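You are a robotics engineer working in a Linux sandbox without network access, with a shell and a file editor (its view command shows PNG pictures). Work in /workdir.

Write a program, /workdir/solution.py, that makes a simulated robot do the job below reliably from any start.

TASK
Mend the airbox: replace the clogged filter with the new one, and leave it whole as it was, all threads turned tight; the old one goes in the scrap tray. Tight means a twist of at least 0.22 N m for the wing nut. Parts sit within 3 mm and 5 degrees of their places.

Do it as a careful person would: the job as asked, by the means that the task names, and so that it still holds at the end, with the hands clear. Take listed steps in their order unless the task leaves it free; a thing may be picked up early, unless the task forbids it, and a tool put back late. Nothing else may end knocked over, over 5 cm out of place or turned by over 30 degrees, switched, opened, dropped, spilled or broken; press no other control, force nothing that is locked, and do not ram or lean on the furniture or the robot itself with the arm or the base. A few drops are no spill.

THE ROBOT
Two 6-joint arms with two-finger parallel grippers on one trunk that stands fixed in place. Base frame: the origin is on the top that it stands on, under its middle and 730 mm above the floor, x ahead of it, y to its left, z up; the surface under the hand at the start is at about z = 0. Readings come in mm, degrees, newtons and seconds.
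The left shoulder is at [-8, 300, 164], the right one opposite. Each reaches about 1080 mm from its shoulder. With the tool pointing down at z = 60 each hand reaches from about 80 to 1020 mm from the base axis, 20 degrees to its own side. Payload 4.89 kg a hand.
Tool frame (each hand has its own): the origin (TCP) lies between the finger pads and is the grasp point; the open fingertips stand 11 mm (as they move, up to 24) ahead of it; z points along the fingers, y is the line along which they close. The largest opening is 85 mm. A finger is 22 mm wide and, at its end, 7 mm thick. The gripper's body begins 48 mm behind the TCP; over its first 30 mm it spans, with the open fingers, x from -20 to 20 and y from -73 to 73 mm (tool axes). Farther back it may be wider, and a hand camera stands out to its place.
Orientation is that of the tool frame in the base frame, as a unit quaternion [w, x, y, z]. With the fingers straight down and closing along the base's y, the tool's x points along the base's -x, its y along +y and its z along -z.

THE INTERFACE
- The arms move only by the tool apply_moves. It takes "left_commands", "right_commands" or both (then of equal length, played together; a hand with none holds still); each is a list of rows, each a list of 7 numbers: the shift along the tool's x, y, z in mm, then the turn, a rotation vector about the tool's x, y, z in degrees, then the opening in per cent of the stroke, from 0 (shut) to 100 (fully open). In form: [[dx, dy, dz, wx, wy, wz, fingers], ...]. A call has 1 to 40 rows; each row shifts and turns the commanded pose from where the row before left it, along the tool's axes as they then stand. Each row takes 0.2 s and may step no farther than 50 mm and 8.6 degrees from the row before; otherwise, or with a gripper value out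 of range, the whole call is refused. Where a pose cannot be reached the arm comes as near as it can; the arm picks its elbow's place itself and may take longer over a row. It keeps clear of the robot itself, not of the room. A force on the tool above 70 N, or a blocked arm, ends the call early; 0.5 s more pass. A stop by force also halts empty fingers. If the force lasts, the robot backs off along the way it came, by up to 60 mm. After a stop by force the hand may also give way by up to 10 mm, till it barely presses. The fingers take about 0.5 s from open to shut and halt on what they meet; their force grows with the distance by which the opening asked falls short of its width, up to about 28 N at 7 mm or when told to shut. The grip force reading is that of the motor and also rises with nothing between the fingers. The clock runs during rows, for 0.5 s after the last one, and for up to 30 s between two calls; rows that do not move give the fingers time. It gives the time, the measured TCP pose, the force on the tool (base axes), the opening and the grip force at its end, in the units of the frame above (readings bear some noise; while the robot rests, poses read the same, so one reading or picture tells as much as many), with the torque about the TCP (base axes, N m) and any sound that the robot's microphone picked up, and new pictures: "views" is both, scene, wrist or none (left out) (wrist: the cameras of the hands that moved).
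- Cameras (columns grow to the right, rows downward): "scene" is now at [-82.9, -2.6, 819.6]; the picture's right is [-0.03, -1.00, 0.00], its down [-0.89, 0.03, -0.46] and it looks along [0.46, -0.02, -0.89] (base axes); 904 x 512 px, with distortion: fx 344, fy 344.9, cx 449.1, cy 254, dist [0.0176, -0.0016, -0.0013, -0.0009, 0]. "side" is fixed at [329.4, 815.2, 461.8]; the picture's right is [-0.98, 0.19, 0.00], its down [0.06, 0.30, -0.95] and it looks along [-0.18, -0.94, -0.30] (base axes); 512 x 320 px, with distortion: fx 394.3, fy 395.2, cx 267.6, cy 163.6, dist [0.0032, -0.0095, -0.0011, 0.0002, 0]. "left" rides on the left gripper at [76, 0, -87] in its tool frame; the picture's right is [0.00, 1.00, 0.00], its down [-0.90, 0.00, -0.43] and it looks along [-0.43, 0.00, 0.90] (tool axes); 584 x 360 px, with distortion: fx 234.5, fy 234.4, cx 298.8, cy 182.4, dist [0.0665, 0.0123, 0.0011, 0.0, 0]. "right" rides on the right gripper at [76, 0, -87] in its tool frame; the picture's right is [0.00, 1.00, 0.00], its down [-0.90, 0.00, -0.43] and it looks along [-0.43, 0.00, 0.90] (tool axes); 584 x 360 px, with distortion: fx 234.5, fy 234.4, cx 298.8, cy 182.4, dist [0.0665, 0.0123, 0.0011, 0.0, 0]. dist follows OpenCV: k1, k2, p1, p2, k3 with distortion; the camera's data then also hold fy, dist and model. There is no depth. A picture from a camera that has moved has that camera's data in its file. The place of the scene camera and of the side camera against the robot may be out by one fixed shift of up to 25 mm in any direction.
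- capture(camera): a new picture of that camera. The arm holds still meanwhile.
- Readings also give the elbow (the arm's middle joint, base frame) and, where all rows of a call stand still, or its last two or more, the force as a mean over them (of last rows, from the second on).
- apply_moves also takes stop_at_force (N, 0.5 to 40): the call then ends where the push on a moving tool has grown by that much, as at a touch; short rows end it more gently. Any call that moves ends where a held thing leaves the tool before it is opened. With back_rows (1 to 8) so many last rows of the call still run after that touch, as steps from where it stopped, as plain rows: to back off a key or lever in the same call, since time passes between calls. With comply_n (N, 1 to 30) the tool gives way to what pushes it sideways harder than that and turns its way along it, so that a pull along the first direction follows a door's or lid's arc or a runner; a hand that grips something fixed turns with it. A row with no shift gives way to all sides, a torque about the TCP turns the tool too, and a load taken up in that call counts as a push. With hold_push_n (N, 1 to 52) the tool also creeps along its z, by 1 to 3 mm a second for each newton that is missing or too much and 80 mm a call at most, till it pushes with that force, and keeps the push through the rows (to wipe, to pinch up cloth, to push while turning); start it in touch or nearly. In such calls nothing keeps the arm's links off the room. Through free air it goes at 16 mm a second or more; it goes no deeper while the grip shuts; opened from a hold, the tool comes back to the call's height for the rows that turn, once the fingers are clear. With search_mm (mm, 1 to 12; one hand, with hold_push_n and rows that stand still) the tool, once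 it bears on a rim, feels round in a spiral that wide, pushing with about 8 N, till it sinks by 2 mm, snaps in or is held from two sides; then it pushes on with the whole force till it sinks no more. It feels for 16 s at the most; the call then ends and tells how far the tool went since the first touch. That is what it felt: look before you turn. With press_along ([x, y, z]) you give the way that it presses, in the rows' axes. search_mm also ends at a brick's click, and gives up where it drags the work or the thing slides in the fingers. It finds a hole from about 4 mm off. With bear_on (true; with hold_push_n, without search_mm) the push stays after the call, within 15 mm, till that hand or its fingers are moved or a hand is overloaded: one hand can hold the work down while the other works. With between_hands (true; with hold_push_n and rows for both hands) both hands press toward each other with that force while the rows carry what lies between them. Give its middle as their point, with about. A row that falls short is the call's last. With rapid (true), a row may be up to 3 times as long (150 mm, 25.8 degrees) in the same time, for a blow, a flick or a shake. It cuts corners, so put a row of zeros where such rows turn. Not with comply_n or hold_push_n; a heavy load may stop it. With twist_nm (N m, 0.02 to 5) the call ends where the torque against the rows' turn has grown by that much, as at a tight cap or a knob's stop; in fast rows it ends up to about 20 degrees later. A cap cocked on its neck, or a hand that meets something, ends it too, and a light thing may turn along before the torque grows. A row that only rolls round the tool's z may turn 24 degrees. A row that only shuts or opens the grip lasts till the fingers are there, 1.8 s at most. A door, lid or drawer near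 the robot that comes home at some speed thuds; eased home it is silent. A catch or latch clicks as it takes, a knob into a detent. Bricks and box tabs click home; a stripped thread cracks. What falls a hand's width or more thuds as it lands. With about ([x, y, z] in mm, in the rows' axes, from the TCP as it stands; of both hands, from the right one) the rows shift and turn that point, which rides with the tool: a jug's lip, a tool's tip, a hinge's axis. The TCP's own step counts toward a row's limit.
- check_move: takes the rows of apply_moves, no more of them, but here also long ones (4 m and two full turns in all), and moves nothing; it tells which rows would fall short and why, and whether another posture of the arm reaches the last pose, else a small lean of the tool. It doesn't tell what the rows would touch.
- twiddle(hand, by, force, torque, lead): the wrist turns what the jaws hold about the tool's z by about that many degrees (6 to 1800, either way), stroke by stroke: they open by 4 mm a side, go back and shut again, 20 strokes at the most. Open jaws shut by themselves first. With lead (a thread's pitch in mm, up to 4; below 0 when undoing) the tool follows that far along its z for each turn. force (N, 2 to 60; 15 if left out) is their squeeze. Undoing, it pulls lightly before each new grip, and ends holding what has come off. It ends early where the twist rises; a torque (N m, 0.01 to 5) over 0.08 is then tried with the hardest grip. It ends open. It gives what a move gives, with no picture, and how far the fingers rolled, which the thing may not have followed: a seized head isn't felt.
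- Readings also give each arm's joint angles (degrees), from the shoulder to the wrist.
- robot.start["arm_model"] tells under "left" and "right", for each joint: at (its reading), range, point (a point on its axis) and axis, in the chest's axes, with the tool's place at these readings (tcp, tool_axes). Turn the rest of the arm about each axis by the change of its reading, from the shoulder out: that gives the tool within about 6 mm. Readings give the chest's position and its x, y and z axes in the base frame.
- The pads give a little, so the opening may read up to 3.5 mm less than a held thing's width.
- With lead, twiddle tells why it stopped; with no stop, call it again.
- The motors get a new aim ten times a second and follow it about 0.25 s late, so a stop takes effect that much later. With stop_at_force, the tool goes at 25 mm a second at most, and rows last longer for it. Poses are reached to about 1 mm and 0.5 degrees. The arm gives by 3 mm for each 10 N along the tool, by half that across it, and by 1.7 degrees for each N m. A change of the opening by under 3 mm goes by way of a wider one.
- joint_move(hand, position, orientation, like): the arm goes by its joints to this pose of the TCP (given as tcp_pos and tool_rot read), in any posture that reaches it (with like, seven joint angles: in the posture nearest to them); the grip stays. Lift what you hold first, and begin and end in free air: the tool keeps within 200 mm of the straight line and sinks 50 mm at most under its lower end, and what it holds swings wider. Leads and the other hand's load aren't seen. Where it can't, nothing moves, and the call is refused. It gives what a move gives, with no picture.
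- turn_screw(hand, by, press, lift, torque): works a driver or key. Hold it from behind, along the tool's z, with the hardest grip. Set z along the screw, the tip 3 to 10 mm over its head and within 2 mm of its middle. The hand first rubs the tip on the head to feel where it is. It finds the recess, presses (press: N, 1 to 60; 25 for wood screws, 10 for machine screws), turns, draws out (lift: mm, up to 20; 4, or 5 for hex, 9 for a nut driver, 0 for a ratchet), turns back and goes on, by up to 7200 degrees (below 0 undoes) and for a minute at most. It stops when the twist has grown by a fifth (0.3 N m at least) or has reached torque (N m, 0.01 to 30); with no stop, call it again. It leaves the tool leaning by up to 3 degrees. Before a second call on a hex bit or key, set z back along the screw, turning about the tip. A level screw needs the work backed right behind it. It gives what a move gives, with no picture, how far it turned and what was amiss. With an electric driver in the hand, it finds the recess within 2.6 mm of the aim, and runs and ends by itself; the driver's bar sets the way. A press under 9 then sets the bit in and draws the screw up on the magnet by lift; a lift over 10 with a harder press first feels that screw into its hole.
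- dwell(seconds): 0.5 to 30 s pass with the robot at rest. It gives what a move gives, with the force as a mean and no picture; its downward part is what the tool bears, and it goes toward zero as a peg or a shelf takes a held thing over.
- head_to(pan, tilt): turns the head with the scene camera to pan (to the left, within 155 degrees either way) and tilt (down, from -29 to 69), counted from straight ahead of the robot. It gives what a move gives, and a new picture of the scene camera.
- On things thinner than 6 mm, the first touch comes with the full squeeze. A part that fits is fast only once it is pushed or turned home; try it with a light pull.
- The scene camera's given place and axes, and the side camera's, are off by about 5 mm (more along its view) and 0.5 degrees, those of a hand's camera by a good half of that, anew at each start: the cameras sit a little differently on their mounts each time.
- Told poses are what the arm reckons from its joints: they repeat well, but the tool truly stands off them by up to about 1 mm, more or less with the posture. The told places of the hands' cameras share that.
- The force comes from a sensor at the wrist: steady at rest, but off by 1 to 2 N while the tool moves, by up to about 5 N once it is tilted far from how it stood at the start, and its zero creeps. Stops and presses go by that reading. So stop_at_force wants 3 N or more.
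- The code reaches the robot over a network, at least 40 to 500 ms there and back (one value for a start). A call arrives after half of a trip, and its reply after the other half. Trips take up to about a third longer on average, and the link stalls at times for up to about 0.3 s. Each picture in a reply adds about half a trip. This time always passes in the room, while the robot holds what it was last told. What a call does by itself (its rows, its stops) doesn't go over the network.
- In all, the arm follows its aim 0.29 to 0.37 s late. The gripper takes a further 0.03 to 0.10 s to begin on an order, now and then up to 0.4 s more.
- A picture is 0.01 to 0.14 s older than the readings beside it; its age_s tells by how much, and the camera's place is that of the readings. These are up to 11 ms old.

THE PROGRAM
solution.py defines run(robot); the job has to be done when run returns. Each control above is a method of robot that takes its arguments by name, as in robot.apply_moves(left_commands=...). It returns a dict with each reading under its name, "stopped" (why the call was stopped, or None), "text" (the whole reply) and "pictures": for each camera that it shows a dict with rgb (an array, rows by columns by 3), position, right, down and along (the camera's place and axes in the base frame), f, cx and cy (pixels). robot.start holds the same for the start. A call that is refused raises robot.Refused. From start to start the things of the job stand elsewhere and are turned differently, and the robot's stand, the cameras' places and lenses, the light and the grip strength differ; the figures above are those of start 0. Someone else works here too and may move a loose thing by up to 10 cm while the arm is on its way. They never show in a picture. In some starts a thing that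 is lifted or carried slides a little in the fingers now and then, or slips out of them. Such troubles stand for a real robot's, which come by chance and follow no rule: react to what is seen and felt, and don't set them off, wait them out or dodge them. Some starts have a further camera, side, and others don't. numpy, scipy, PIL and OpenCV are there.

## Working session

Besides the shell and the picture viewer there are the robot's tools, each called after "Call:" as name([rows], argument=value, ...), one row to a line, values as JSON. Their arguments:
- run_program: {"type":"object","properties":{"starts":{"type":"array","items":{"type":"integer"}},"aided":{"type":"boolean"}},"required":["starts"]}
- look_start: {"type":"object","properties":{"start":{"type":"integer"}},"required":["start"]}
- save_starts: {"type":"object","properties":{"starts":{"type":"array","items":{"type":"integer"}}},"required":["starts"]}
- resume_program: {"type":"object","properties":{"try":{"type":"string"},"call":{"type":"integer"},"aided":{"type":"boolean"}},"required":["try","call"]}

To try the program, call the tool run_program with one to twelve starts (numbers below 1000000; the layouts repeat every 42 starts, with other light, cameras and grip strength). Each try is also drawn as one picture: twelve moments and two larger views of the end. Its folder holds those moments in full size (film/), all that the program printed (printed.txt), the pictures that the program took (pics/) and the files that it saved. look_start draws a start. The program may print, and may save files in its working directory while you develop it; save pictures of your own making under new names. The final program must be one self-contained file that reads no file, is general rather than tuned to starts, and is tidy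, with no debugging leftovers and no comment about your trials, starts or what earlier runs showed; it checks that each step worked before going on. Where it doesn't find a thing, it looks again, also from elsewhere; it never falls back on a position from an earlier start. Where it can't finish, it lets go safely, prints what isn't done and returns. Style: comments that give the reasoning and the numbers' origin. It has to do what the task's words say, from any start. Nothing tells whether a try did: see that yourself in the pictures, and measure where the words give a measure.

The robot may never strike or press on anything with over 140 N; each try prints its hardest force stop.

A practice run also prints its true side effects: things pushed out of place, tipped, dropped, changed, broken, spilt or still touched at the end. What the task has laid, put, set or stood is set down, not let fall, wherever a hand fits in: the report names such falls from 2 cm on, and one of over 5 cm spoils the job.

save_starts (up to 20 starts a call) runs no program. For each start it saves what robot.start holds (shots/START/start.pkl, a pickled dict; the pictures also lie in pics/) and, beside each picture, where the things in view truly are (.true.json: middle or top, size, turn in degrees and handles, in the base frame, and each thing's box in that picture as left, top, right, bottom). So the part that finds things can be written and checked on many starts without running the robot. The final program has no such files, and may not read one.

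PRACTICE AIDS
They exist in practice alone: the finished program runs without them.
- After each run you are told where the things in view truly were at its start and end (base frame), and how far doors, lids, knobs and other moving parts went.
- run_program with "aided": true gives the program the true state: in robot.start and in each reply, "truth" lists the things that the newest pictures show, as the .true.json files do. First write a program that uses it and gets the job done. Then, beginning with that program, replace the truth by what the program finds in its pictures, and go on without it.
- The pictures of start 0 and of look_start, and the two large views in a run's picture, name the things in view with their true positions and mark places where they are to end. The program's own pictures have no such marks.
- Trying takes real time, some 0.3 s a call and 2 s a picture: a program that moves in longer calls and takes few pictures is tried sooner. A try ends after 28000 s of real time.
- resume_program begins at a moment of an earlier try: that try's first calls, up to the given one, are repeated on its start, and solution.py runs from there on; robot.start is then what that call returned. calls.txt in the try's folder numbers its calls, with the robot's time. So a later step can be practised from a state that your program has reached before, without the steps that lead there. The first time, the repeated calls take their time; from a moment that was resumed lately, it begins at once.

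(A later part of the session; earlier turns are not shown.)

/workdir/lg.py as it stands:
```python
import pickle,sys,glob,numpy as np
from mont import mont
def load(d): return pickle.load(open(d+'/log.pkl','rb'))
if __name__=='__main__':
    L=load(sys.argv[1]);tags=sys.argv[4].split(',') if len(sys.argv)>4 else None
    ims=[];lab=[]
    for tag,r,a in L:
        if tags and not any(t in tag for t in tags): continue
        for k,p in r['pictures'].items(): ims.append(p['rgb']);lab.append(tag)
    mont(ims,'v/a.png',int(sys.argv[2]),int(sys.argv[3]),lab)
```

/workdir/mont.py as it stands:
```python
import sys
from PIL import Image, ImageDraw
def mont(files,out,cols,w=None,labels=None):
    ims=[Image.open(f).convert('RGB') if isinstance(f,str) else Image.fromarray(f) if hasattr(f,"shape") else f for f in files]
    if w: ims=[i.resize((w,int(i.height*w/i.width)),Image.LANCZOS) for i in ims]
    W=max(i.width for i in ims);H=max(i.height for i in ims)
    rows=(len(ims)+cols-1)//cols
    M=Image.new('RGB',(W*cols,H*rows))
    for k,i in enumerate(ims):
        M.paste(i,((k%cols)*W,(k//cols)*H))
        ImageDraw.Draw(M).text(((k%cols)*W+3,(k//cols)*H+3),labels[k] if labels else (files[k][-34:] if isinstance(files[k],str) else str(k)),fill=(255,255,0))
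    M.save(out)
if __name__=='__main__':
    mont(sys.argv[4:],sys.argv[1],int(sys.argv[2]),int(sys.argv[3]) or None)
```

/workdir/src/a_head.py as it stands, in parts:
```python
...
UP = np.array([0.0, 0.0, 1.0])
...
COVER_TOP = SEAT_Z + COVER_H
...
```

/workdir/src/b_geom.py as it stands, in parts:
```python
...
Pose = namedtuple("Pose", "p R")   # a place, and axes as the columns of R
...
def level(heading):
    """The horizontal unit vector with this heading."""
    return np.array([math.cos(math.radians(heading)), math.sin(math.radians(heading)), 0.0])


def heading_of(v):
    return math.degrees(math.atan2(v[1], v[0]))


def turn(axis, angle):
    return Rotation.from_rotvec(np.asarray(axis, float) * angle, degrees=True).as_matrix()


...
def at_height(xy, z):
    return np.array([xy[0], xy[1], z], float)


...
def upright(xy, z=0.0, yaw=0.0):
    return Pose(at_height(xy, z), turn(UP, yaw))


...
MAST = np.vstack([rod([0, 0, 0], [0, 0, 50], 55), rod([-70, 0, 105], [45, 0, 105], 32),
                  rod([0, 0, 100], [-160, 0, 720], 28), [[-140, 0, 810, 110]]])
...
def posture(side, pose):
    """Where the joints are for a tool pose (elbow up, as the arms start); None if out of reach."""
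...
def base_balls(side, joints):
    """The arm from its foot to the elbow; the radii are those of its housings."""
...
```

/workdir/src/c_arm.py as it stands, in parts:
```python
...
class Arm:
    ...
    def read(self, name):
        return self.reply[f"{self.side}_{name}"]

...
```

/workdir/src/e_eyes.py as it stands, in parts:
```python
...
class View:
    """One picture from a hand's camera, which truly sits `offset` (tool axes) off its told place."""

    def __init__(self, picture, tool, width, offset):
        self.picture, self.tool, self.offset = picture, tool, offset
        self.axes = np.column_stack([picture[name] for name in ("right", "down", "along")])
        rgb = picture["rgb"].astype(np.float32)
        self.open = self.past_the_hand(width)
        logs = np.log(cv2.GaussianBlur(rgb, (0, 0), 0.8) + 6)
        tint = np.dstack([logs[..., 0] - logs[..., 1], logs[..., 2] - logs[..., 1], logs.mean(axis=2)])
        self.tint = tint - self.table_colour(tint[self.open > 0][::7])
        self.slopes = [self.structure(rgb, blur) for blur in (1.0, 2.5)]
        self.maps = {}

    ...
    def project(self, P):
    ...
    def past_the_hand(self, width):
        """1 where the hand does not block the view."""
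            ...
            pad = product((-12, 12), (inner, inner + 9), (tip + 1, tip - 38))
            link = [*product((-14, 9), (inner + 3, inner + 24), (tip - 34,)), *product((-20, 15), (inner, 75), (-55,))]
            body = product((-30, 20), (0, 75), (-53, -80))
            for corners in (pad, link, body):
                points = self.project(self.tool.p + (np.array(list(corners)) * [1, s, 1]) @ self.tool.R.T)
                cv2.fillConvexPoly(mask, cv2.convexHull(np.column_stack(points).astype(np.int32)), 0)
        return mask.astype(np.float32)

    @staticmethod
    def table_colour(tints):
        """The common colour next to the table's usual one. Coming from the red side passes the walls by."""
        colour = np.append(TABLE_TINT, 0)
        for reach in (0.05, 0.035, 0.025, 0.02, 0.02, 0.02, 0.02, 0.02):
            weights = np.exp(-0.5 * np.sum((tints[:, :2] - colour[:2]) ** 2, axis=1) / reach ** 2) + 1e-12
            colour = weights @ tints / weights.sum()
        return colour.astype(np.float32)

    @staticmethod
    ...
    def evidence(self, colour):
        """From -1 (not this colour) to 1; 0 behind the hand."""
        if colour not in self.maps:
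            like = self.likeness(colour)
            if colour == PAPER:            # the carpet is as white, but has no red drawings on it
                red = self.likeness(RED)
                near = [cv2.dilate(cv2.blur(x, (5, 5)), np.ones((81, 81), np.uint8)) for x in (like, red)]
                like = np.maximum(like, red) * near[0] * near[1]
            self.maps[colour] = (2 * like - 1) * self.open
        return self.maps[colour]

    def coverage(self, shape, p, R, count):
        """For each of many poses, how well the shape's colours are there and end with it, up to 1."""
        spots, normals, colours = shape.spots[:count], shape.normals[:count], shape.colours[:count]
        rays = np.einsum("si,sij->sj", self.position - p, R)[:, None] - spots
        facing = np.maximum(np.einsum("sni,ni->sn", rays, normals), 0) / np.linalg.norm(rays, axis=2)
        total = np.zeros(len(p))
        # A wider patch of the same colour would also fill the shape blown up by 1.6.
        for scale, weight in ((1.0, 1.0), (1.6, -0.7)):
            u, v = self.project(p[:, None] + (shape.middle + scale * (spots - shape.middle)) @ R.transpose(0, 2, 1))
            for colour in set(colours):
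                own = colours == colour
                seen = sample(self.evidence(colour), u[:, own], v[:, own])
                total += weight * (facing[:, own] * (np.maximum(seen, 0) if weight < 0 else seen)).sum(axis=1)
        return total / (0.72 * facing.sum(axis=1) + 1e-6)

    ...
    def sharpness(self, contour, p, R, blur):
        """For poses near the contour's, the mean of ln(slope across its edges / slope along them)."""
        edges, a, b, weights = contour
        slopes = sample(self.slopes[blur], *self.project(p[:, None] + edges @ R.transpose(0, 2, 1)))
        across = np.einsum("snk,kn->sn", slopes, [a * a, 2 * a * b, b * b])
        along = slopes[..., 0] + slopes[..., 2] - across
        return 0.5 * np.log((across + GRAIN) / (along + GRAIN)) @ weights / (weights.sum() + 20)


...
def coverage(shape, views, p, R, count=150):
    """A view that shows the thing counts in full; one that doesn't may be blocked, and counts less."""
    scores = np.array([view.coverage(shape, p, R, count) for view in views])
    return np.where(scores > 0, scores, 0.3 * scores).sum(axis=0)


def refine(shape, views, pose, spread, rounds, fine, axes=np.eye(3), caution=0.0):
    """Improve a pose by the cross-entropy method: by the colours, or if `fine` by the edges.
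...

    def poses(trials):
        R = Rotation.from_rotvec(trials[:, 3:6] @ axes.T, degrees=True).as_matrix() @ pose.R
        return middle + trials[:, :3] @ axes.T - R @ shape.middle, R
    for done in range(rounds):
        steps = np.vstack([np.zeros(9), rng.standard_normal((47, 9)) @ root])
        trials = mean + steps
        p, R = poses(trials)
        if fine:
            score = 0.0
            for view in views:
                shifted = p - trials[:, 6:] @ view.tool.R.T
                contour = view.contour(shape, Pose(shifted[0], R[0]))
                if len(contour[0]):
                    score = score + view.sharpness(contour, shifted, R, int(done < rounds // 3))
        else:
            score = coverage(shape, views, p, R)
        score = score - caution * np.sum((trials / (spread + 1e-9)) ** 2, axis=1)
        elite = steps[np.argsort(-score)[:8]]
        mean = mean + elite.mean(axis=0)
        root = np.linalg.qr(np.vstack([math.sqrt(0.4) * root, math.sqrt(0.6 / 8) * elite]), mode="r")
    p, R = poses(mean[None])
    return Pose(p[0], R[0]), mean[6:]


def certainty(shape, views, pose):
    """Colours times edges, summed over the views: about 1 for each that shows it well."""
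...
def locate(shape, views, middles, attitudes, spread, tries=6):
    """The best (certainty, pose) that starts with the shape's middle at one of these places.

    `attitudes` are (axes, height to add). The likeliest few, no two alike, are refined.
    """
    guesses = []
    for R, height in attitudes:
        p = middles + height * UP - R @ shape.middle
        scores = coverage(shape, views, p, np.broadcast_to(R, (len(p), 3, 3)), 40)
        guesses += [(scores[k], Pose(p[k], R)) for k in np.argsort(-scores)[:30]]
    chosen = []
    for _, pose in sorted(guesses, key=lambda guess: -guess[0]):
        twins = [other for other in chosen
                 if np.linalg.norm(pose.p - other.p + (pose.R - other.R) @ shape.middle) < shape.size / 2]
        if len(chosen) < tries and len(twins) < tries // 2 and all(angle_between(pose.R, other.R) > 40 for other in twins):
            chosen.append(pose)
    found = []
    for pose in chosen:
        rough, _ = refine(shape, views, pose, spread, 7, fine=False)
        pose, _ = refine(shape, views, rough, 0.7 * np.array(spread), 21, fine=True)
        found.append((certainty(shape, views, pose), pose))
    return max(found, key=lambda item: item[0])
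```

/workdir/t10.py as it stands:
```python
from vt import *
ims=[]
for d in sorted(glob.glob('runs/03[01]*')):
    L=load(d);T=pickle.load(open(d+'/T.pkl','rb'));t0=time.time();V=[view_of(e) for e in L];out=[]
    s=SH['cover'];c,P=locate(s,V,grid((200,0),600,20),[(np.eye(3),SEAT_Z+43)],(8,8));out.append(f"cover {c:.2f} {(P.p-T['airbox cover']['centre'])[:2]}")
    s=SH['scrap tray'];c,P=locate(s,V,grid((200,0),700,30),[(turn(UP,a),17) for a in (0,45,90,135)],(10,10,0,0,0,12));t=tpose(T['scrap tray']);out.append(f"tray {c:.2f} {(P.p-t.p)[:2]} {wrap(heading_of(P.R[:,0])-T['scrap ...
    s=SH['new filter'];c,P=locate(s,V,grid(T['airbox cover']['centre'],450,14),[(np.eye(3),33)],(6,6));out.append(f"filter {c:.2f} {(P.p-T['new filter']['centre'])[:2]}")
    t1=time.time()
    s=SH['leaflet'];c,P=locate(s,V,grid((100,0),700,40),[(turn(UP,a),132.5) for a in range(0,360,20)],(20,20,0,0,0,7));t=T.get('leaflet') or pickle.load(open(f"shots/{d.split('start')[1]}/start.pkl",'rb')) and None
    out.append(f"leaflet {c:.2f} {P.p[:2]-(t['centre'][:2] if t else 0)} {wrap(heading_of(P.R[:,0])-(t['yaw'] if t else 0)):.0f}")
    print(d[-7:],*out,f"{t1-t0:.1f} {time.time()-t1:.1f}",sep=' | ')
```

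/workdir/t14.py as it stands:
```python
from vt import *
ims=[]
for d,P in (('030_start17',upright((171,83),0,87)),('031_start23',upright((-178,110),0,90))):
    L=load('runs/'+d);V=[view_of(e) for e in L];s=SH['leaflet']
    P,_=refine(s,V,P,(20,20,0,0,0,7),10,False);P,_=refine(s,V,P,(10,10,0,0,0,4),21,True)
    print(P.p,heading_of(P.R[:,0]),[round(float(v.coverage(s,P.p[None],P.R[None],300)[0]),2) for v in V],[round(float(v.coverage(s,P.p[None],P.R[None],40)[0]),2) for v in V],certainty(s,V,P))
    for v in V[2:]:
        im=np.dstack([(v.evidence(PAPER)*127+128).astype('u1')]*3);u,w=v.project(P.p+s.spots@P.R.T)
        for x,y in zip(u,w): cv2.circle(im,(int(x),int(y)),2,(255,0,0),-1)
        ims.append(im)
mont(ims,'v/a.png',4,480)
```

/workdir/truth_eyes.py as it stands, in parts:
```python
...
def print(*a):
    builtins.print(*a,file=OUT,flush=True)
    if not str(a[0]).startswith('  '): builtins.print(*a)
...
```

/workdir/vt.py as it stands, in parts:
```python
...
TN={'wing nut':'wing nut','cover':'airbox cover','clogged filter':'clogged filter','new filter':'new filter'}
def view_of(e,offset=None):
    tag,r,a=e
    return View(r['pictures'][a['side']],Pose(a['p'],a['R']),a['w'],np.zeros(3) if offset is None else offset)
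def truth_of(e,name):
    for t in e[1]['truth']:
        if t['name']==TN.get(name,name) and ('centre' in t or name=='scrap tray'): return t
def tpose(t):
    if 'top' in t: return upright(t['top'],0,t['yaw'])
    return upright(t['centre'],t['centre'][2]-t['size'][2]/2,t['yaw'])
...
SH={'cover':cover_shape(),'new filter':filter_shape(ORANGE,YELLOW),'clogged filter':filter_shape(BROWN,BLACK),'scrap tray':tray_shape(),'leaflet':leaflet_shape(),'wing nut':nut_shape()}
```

View /workdir/v/a.png

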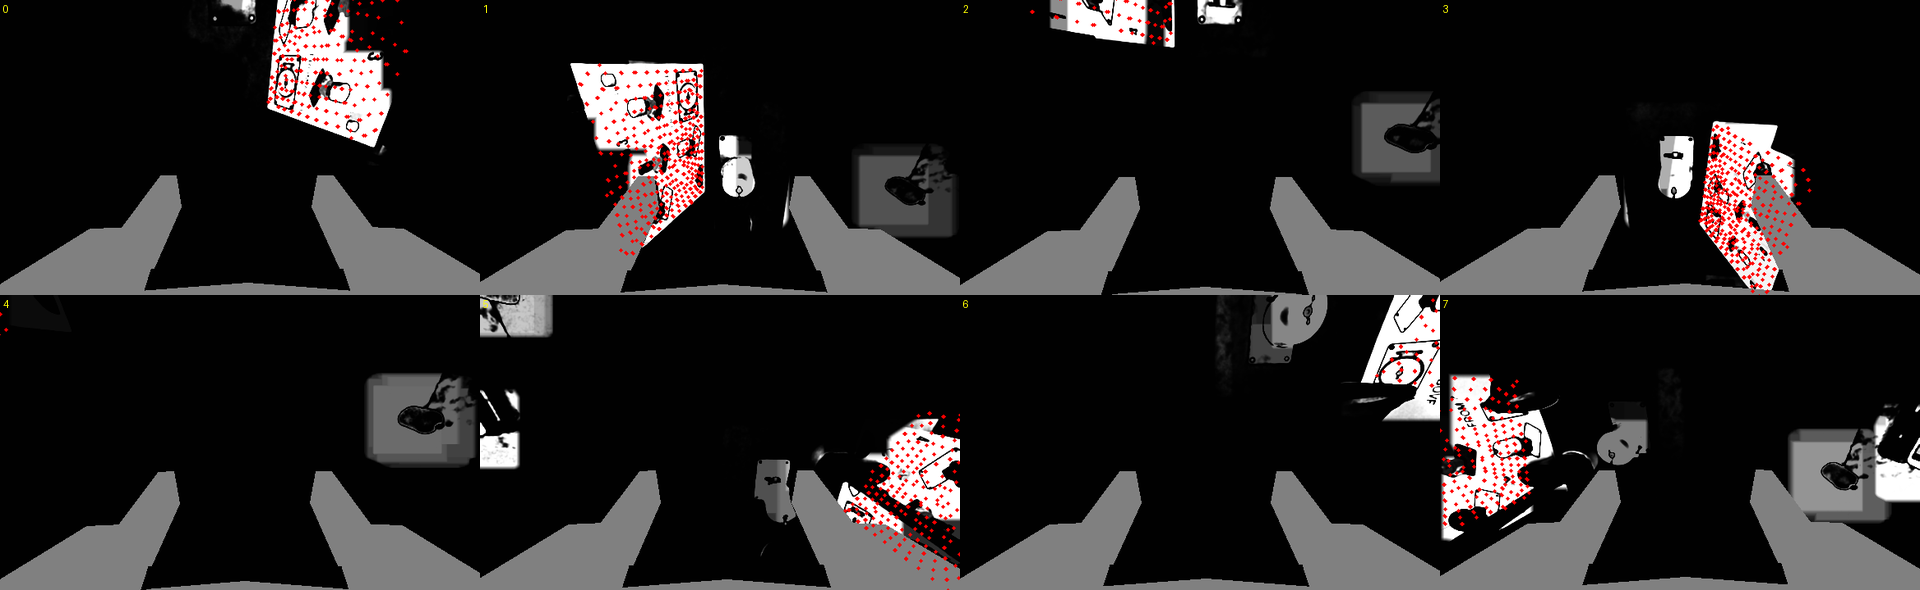

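```bash
cd /workdir; python3 - <<'EOF'
s=open('src/e_eyes.py').read()
s=s.replace('''    def __init__(self, picture, tool, width, offset):
''','''    def __init__(self, picture, tool, width, offset, links):
''')
s=s.replace('''        self.open = self.past_the_hand(width)
''','''        self.open, self.blocked = self.past_the_hand(width), self.behind(links)
''')
s=s.replace('''    @staticmethod
    def table_colour''','''    def behind(self, links):
        """Where the robot's links, given as balls, may block the view."""
        mask = np.zeros(self.open.shape, np.uint8)
        ring = np.array([level(h) for h in range(0, 360, 30)])
        for ball in links:
            ray = ball[:3] - self.position
            if ray @ self.axes[:, 2] > 0.4 * np.linalg.norm(ray):
                across = Rotation.align_vectors([ray], [UP])[0].apply(ring)
                cv2.fillConvexPoly(mask, np.column_stack(self.project(ball[:3] + ball[3] * across)).astype(np.int32), 1)
        return mask > 0

    @staticmethod
    def table_colour''')
s=s.replace('''            self.maps[colour] = (2 * like - 1) * self.open''','''            self.maps[colour] = np.where(self.blocked, like, 2 * like - 1) * self.open''')
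s=s.replace('''        if fine:
            score = 0.0
            for view in views:
                shifted = p - trials[:, 6:] @ view.tool.R.T
                contour = view.contour(shape, Pose(shifted[0], R[0]))
                if len(contour[0]):
                    score = score + view.sharpness(contour, shifted, R, int(done < rounds // 3))
        else:
            score = coverage(shape, views, p, R)
        score = score - caution * np.sum((trials / (spread + 1e-9)) ** 2, axis=1)
''','''        early = done < rounds // 3
        score = -caution * np.sum((trials / (spread + 1e-9)) ** 2, axis=1)
        if early or not fine:
            score += coverage(shape, views, p, R)
        for view in views if fine else ():
            shifted = p - trials[:, 6:] @ view.tool.R.T
            score += view.sharpness(view.contour(shape, Pose(shifted[0], R[0])), shifted, R, int(early))
''')
s=s.replace('''        scores = coverage(shape, views, p, np.broadcast_to(R, (len(p), 3, 3)), 40)
        guesses += [(scores[k], Pose(p[k], R)) for k in np.argsort(-scores)[:30]]
''','''        for count, keep in ((30, 100), (200, 20)):
            scores = coverage(shape, views, p, np.broadcast_to(R, (len(p), 3, 3)), count)
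            best = np.argsort(-scores)[:keep]
            p, scores = p[best], scores[best]
        guesses += [(score, Pose(place, R)) for score, place in zip(scores, p)]
''')
s=s.replace("rough, _ = refine(shape, views, pose, spread, 7, fine=False)","rough, _ = refine(shape, views, pose, spread, 9, fine=False)")
open('src/e_eyes.py','w').write(s)
s=open('vt.py').read()
s=s.replace('''def view_of(e,offset=None):
    tag,r,a=e
    return View(r['pictures'][a['side']],Pose(a['p'],a['R']),a['w'],np.zeros(3) if offset is None else offset)''','''def view_of(e,offset=None,other=None):
    tag,r,a=e
    links=[MAST]+[base_balls(x['side'],posture(x['side'],Pose(x['p'],x['R']))) for x in (a,other) if x]
    return View(r['pictures'][a['side']],Pose(a['p'],a['R']),a['w'],np.zeros(3) if offset is None else offset,a.get('links',np.vstack(links)))
def survey_views(L):
    st={e[2]['side']:e[2] for e in L[:2]};V=[]
    for e in L:
        st[e[2]['side']]=e[2];V.append(view_of(e,None,[x for k,x in st.items() if k!=e[2]['side']][0]))
    return V''')
open('vt.py','w').write(s)
EOF
sed -i 's/V=\[view_of(e) for e in L\]/V=survey_views(L)/' t10.py t14.py; export OMP_NUM_THREADS=1; python3 t10.py
```

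```text
Traceback (most recent call last):
  File "/workdir/t10.py", line 4, in <module>
    L=load(d);T=pickle.load(open(d+'/T.pkl','rb'));t0=time.time();V=survey_views(L);out=[]
                                                                    ~~~~~~~~~~~~^^^
  File "/workdir/vt.py", line 15, in survey_views
    st[e[2]['side']]=e[2];V.append(view_of(e,None,[x for k,x in st.items() if k!=e[2]['side']][0]))
                                   ~~~~~~~^^^^^^^^^^^^^^^^^^^^^^^^^^^^^^^^^^^^^^^^^^^^^^^^^^^^^^^^
  File "/workdir/vt.py", line 11, in view_of
    return View(r['pictures'][a['side']],Pose(a['p'],a['R']),a['w'],np.zeros(3) if offset is None else offset,a.get('links',np.vstack(links)))
  File "all", line 633, in __init__
  File "all", line 669, in behind
AttributeError: 'View' object has no attribute 'open'
```

```bash
cd /workdir; sed -i 's/mask = np.zeros(self.open.shape, np.uint8)/mask = np.zeros(self.picture["rgb"].shape[:2], np.uint8)/' src/e_eyes.py
python3 - <<'EOF'
s=open('/workdir/src/e_eyes.py').read()
s=s.replace('''        edges, a, b, weights = contour
''','''        edges, a, b, weights = contour
        if not weights.any():
            return np.zeros(len(p))
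''')
open('/workdir/src/e_eyes.py','w').write(s)
EOF
export OMP_NUM_THREADS=1; python3 t10.py
```

```text
_start0 | cover 1.60 [ 2.53 -0.18] | tray 3.46 [ 3.92 -1.36] -1 | filter 0.53 [3.52 0.74] | leaflet 3.65 [0.88 0.05] -1 | 3.1 1.5
start17 | cover 2.17 [0.84 2.53] | tray 5.94 [-0.87  6.55] -0 | filter 3.89 [0.58 0.67] | leaflet 3.09 [ 0.28 -0.5 ] 0 | 2.9 1.3
_start3 | cover 1.55 [-3.46  0.27] | tray 3.33 [0.43 5.  ] -0 | filter 2.80 [-2.48  1.01] | leaflet 0.49 [-399.76  227.63] 158 | 2.6 1.3
start11 | cover 0.96 [-3.83  0.75] | tray 4.13 [ 1.52 -2.73] -1 | filter 1.00 [ 0.4  -1.71] | leaflet 4.72 [-0.96 -0.83] -1 | 2.9 1.3
start16 | cover 0.72 [ 0.4  -0.44] | tray 4.09 [2.24 0.57] -1 | filter 0.94 [-0.3  -0.98] | leaflet 3.87 [-0.83 -1.47] -0 | 2.9 1.4
start18 | cover 0.85 [ 2.16 -1.87] | tray 4.36 [2.3  1.17] -0 | filter 1.99 [0.54 0.14] | leaflet 4.27 [-0.83 -0.11] -1 | 2.9 1.3
start21 | cover 1.13 [-1.4  -0.93] | tray 4.10 [ 2.51 -1.47] -0 | filter 1.27 [-3.53 -2.22] | leaflet 3.67 [-0.06  4.48] -0 | 2.7 1.3
start23 | cover 1.55 [0.93 1.91] | tray 3.56 [ 0.76 -1.23] -0 | filter 1.52 [1.95 1.48] | leaflet 0.22 [-233.52  -69.04] -142 | 2.7 1.4
start27 | cover 1.25 [-0.48  0.29] | tray 4.48 [ 1.75 -0.86] -1 | filter 3.65 [-0.11  1.46] | leaflet 3.73 [1.05 1.28] 0 | 2.7 1.3
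start28 | cover 1.58 [1.66 0.26] | tray 3.76 [1.23 5.28] 1 | filter 1.98 [0.43 1.46] | leaflet 0.29 [-80.33  42.9 ] -118 | 2.6 1.3
start37 | cover 1.10 [ 6.06 -6.67] | tray 4.20 [1.04 0.39] -2 | filter 2.31 [ 2.17 -3.73] | leaflet 3.06 [172.86  69.  ] 90 | 2.7 1.4
start38 | cover 0.89 [-2.98 -0.55] | tray 3.48 [-0.64 -2.05] 2 | filter 0.61 [-5.14 -1.8 ] | leaflet 3.73 [-3.38  2.05] -1 | 3.0 1.4
start39 | cover 1.37 [ 0.13 -5.91] | tray 3.17 [-5.65  3.23] -0 | filter 2.31 [ 2.81 -8.13] | leaflet 0.58 [-185.96    3.23] -148 | 2.8 1.3
_start4 | cover 1.24 [ 2.46 -2.92] | tray 3.30 [ 2.77 -4.25] -0 | filter 2.78 [2.28 0.26] | leaflet 3.63 [-1.81  0.43] 0 | 2.8 1.3
_start6 | cover 1.02 [ 1.13 -2.81] | tray 3.78 [ 1.4  -1.93] 0 | filter 1.94 [-1.06 -2.4 ] | leaflet 3.56 [-0.65 -1.54] -1 | 2.9 1.3
```

```bash
cd /workdir; grep -ho '"name": "leaflet"[^}]*' shots/{3,23,28,39}/pics/*.true.json; cat > t14.py <<'EOF'
from vt import *
ims=[]
for d in ('030_start3','031_start23','031_start28','031_start39'):
    L=load('runs/'+d);V=survey_views(L);s=SH['leaflet'];P=upright((-178,110),0,90)
    P,_=refine(s,V,P,(10,20,0,0,0,4),10,False);P,_=refine(s,V,P,(10,10,0,0,0,4),21,True)
    print(P.p,heading_of(P.R[:,0]),[round(float(v.coverage(s,P.p[None],P.R[None],300)[0]),2) for v in V],certainty(s,V,P))
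    for v in V[3:]:
        im=np.dstack([(v.evidence(PAPER)*127+128).astype('u1')]*3)//2+v.picture['rgb']//2;u,w=v.project(P.p+s.spots@P.R.T)
        for x,y in zip(u,w): cv2.circle(im,(int(x),int(y)),1,(255,0,0),-1)
        ims.append(im)
mont(ims,'v/a.png',3,480)
EOF
python3 t14.py
```

```text
[-188.18  141.87    0.  ] 94.4434351849952 [0.0, 0.0, 0.0, 0.09, 0.13, 0.16] 0.4543630936533113
[-174.79   80.28    0.  ] 90.48459249335451 [0.0, 0.0, -0.04, 0.13, 0.1, 0.16] 0.4544973825354239
[-190.87   73.9     0.  ] 90.7393601086729 [0.0, 0.0, -0.04, 0.13, 0.03, 0.25] 0.5428801238392684
[-180.7    99.51   -0.  ] 81.83470249187748 [0.0, 0.0, -0.02, 0.14, 0.12, 0.17] 0.4341213249974757
```

View /workdir/v/a.png

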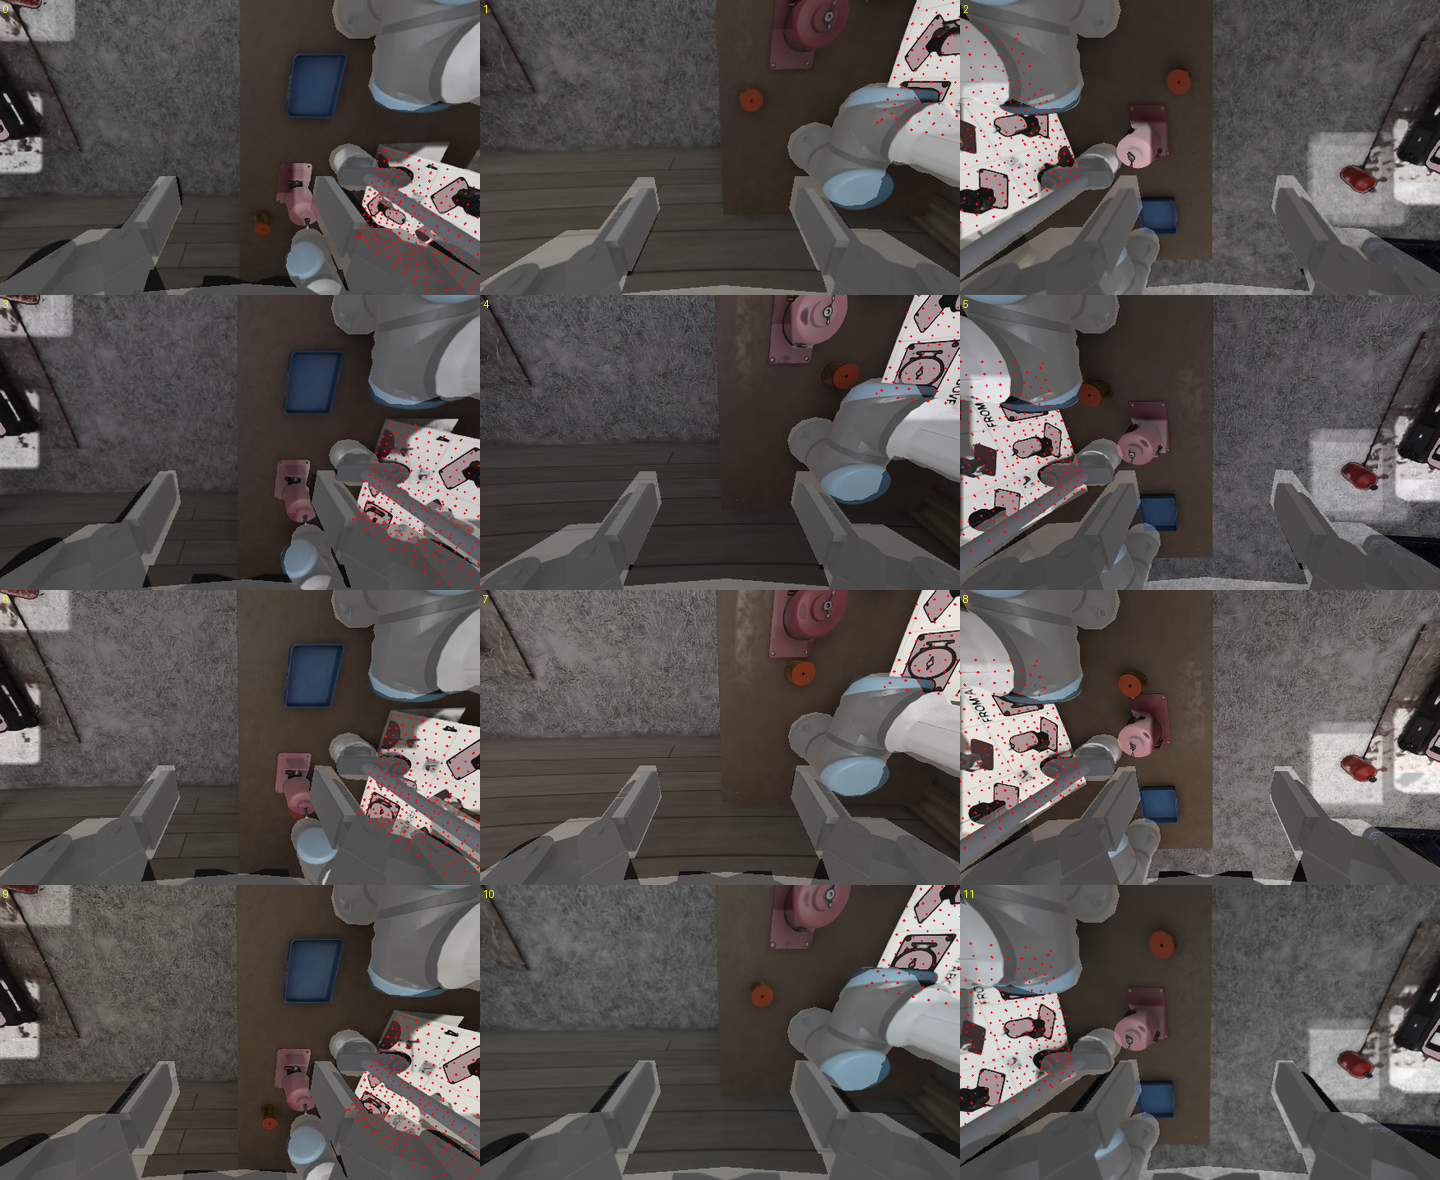

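```bash
cd /workdir; python3 - <<'EOF'
s=open('src/e_eyes.py').read()
s=s.replace("        return total / (0.72 * facing.sum(axis=1) + 1e-6)","        return total / (0.72 * np.maximum(facing.sum(axis=1), 0.22 * count))     # edge-on views tell little")
open('src/e_eyes.py','w').write(s)
EOF
export OMP_NUM_THREADS=1; python3 t10.py | cut -d'|' -f1,5
cat > t15.py <<'EOF'
from vt import *
# calibration from the four stud views, then accuracy of has_moved and in-hand fits
res={}
for d in sorted(glob.glob('runs/029*')):
    L=load(d);E=[e for e in L if e[0]=='survey' and e[2] and e[2]['p'][2]<320];off=np.zeros(3);V=[view_of(e,off) for e in E]
    P=tpose(truth_of(E[0],'cover'));s=SH['cover']
    Q,_=refine(s,V,Pose(P.p+[3,-3,0],P.R),(6,6),9,False)
    for it in range(2):
        Q,o=refine(s,V,Q,(3,3,0,0,0,0,2.5,2.5,2.5) if it==0 else (1,1,0,0,0,0,1,1,1),30,True,caution=0.002);off+=o
    n=SH['wing nut'];c,N=locate(n,V,at_height(Q.p,COVER_TOP)[None],[(turn(UP,a),9.4) for a in range(0,180,15)],(1,1,0,0,0,8),4)
    print(d[-7:],'stud',(Q.p-P.p)[:2],'off',off,'nut',round(c,2),(N.p-P.p)[:2],round(heading_of(N.R[:,0])),end=' ')
    o=[]
    for e in L:
        if e[0]=='has_moved new filter' and truth_of(e,'new filter')['centre'][2]<50:
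            v=view_of(e);P=tpose(truth_of(e,'new filter'))
            F,_=refine(SH['new filter'],[v],P,(3,3,2),24,True);o.append((P.p-F.p)@v.tool.R)
    print('filter says',np.median(o,0) if o else None)
    res[d]=off
pickle.dump(res,open('v/off.pkl','wb'))
EOF
python3 t15.py
```

```text
_start0 | leaflet 3.56 [0.88 0.06] -1 
start17 | leaflet 3.11 [ 0.16 -0.47] 0 
_start3 | leaflet 0.46 [-188.83  142.22] 94 
start11 | leaflet 4.29 [-0.96 -0.83] -1 
start16 | leaflet 3.87 [-0.83 -1.47] -0 
start18 | leaflet 3.73 [-0.82 -0.09] -1 
start21 | leaflet 3.40 [-0.07  4.51] -0 
start23 | leaflet 0.46 [-174.77   80.25] 90 
start27 | leaflet 3.50 [1.08 1.28] 0 
start28 | leaflet 0.54 [-190.19   76.14] 90 
start37 | leaflet 3.06 [172.81  68.95] 90 
start38 | leaflet 3.42 [-3.36  2.08] -1 
start39 | leaflet 0.26 [-192.89  111.92] 74 
_start4 | leaflet 3.30 [-1.82  0.41] 0 
_start6 | leaflet 3.52 [-0.63 -1.54] -1 
start10 stud [0.52 0.8 ] off [-1.35  2.18 -0.16] nut -0.13 [0.51 0.77] 89 filter says [-1.87  1.41  0.17]
start11 stud [0.14 0.79] off [-1.68  0.88  0.12] nut -0.17 [0.1  0.84] 90 filter says [-2.6   0.66  0.13]
start13 stud [-0.67  0.05] off [-0.96  1.29 -1.11] nut 0.01 [-0.67 -0.14] 91 filter says [-1.54  1.04 -0.39]
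start14 stud [-0.65 -0.04] off [ 3.02  0.21 -2.54] nut -0.14 [-0.87 -0.32] 90 filter says [ 2.7   1.12 -2.02]
start15 stud [0.77 0.4 ] off [-0.37 -0.51 -2.71] nut -0.13 [0.89 0.15] 91 filter says [-0.78 -1.8  -2.16]
start16 stud [-0.28  0.18] off [ 0.07 -0.16 -1.49] nut -0.15 [-0.39  0.21] 89 filter says [-0.27  0.43 -1.74]
start18 stud [-0.14 -0.27] off [ 0.4  -1.22 -2.34] nut -0.16 [-0.1  -0.28] 89 filter says [ 1.16 -1.18 -2.43]
start19 stud [-0.03  0.24] off [-1.06  2.53  0.04] nut -0.2 [-0.14  0.31] 91 filter says [-0.49  3.06 -0.94]
start20 stud [ 0.15 -0.15] off [-2.87  0.74  1.96] nut -0.22 [ 0.05 -0.3 ] 90 filter says [-1.92  0.31  1.19]
_start6 stud [-0.78  0.12] off [-2.5   1.88  2.38] nut -0.11 [-0.89 -0.02] 90 filter says [-2.78  3.38  2.89]
_start8 stud [0.01 0.77] off [-0.99 -0.17 -0.07] nut -0.13 [-0.18  0.56] 91 filter says [-1.34 -0.29 -0.26]
_start9 stud [ 0.86 -0.05] off [ 0.38  1.01 -1.7 ] nut -0.2 [ 0.76 -0.02] 90 filter says None
```

```bash
cd /workdir; cat > t16.py <<'EOF'
from vt import *
OFF=pickle.load(open('v/off.pkl','rb'));ims=[];s=SH['wing nut']
def crop(v,P,h=26):
    u,w=v.project((P.p+[0,0,9])[None]);dist=(P.p-v.position)@v.axes[:,2];h=h*234/dist;z=80/h
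    M=np.float32([[z,0,-(u[0]-h)*z],[0,z,-(w[0]-h)*z]])
    W=lambda im:cv2.warpAffine(im,M,(160,160),flags=cv2.INTER_LINEAR)
    t=v.tint
    return np.vstack([W(v.picture['rgb']),W(np.dstack([(v.evidence(METAL)*127+128).astype('u1')]*3))])
for d in sorted(glob.glob('runs/029*'))[:9]:
    L=load(d);E=[e for e in L if e[0]=='survey' and e[2] and e[2]['p'][2]<320]
    for e in [E[0],E[2]]+[e for e in L if e[0]=='has_moved clogged filter' and truth_of(e,'wing nut')][:1]+[e for e in L if e[0]=='has_moved wing nut'][:1]:
        t=truth_of(e,'wing nut')
        if t: ims.append(crop(view_of(e,OFF[d]),tpose(t)))
mont(ims[:36],'v/a.png',12,160,[' ']*40)
EOF
python3 t16.py
```

```text
(no output)
```

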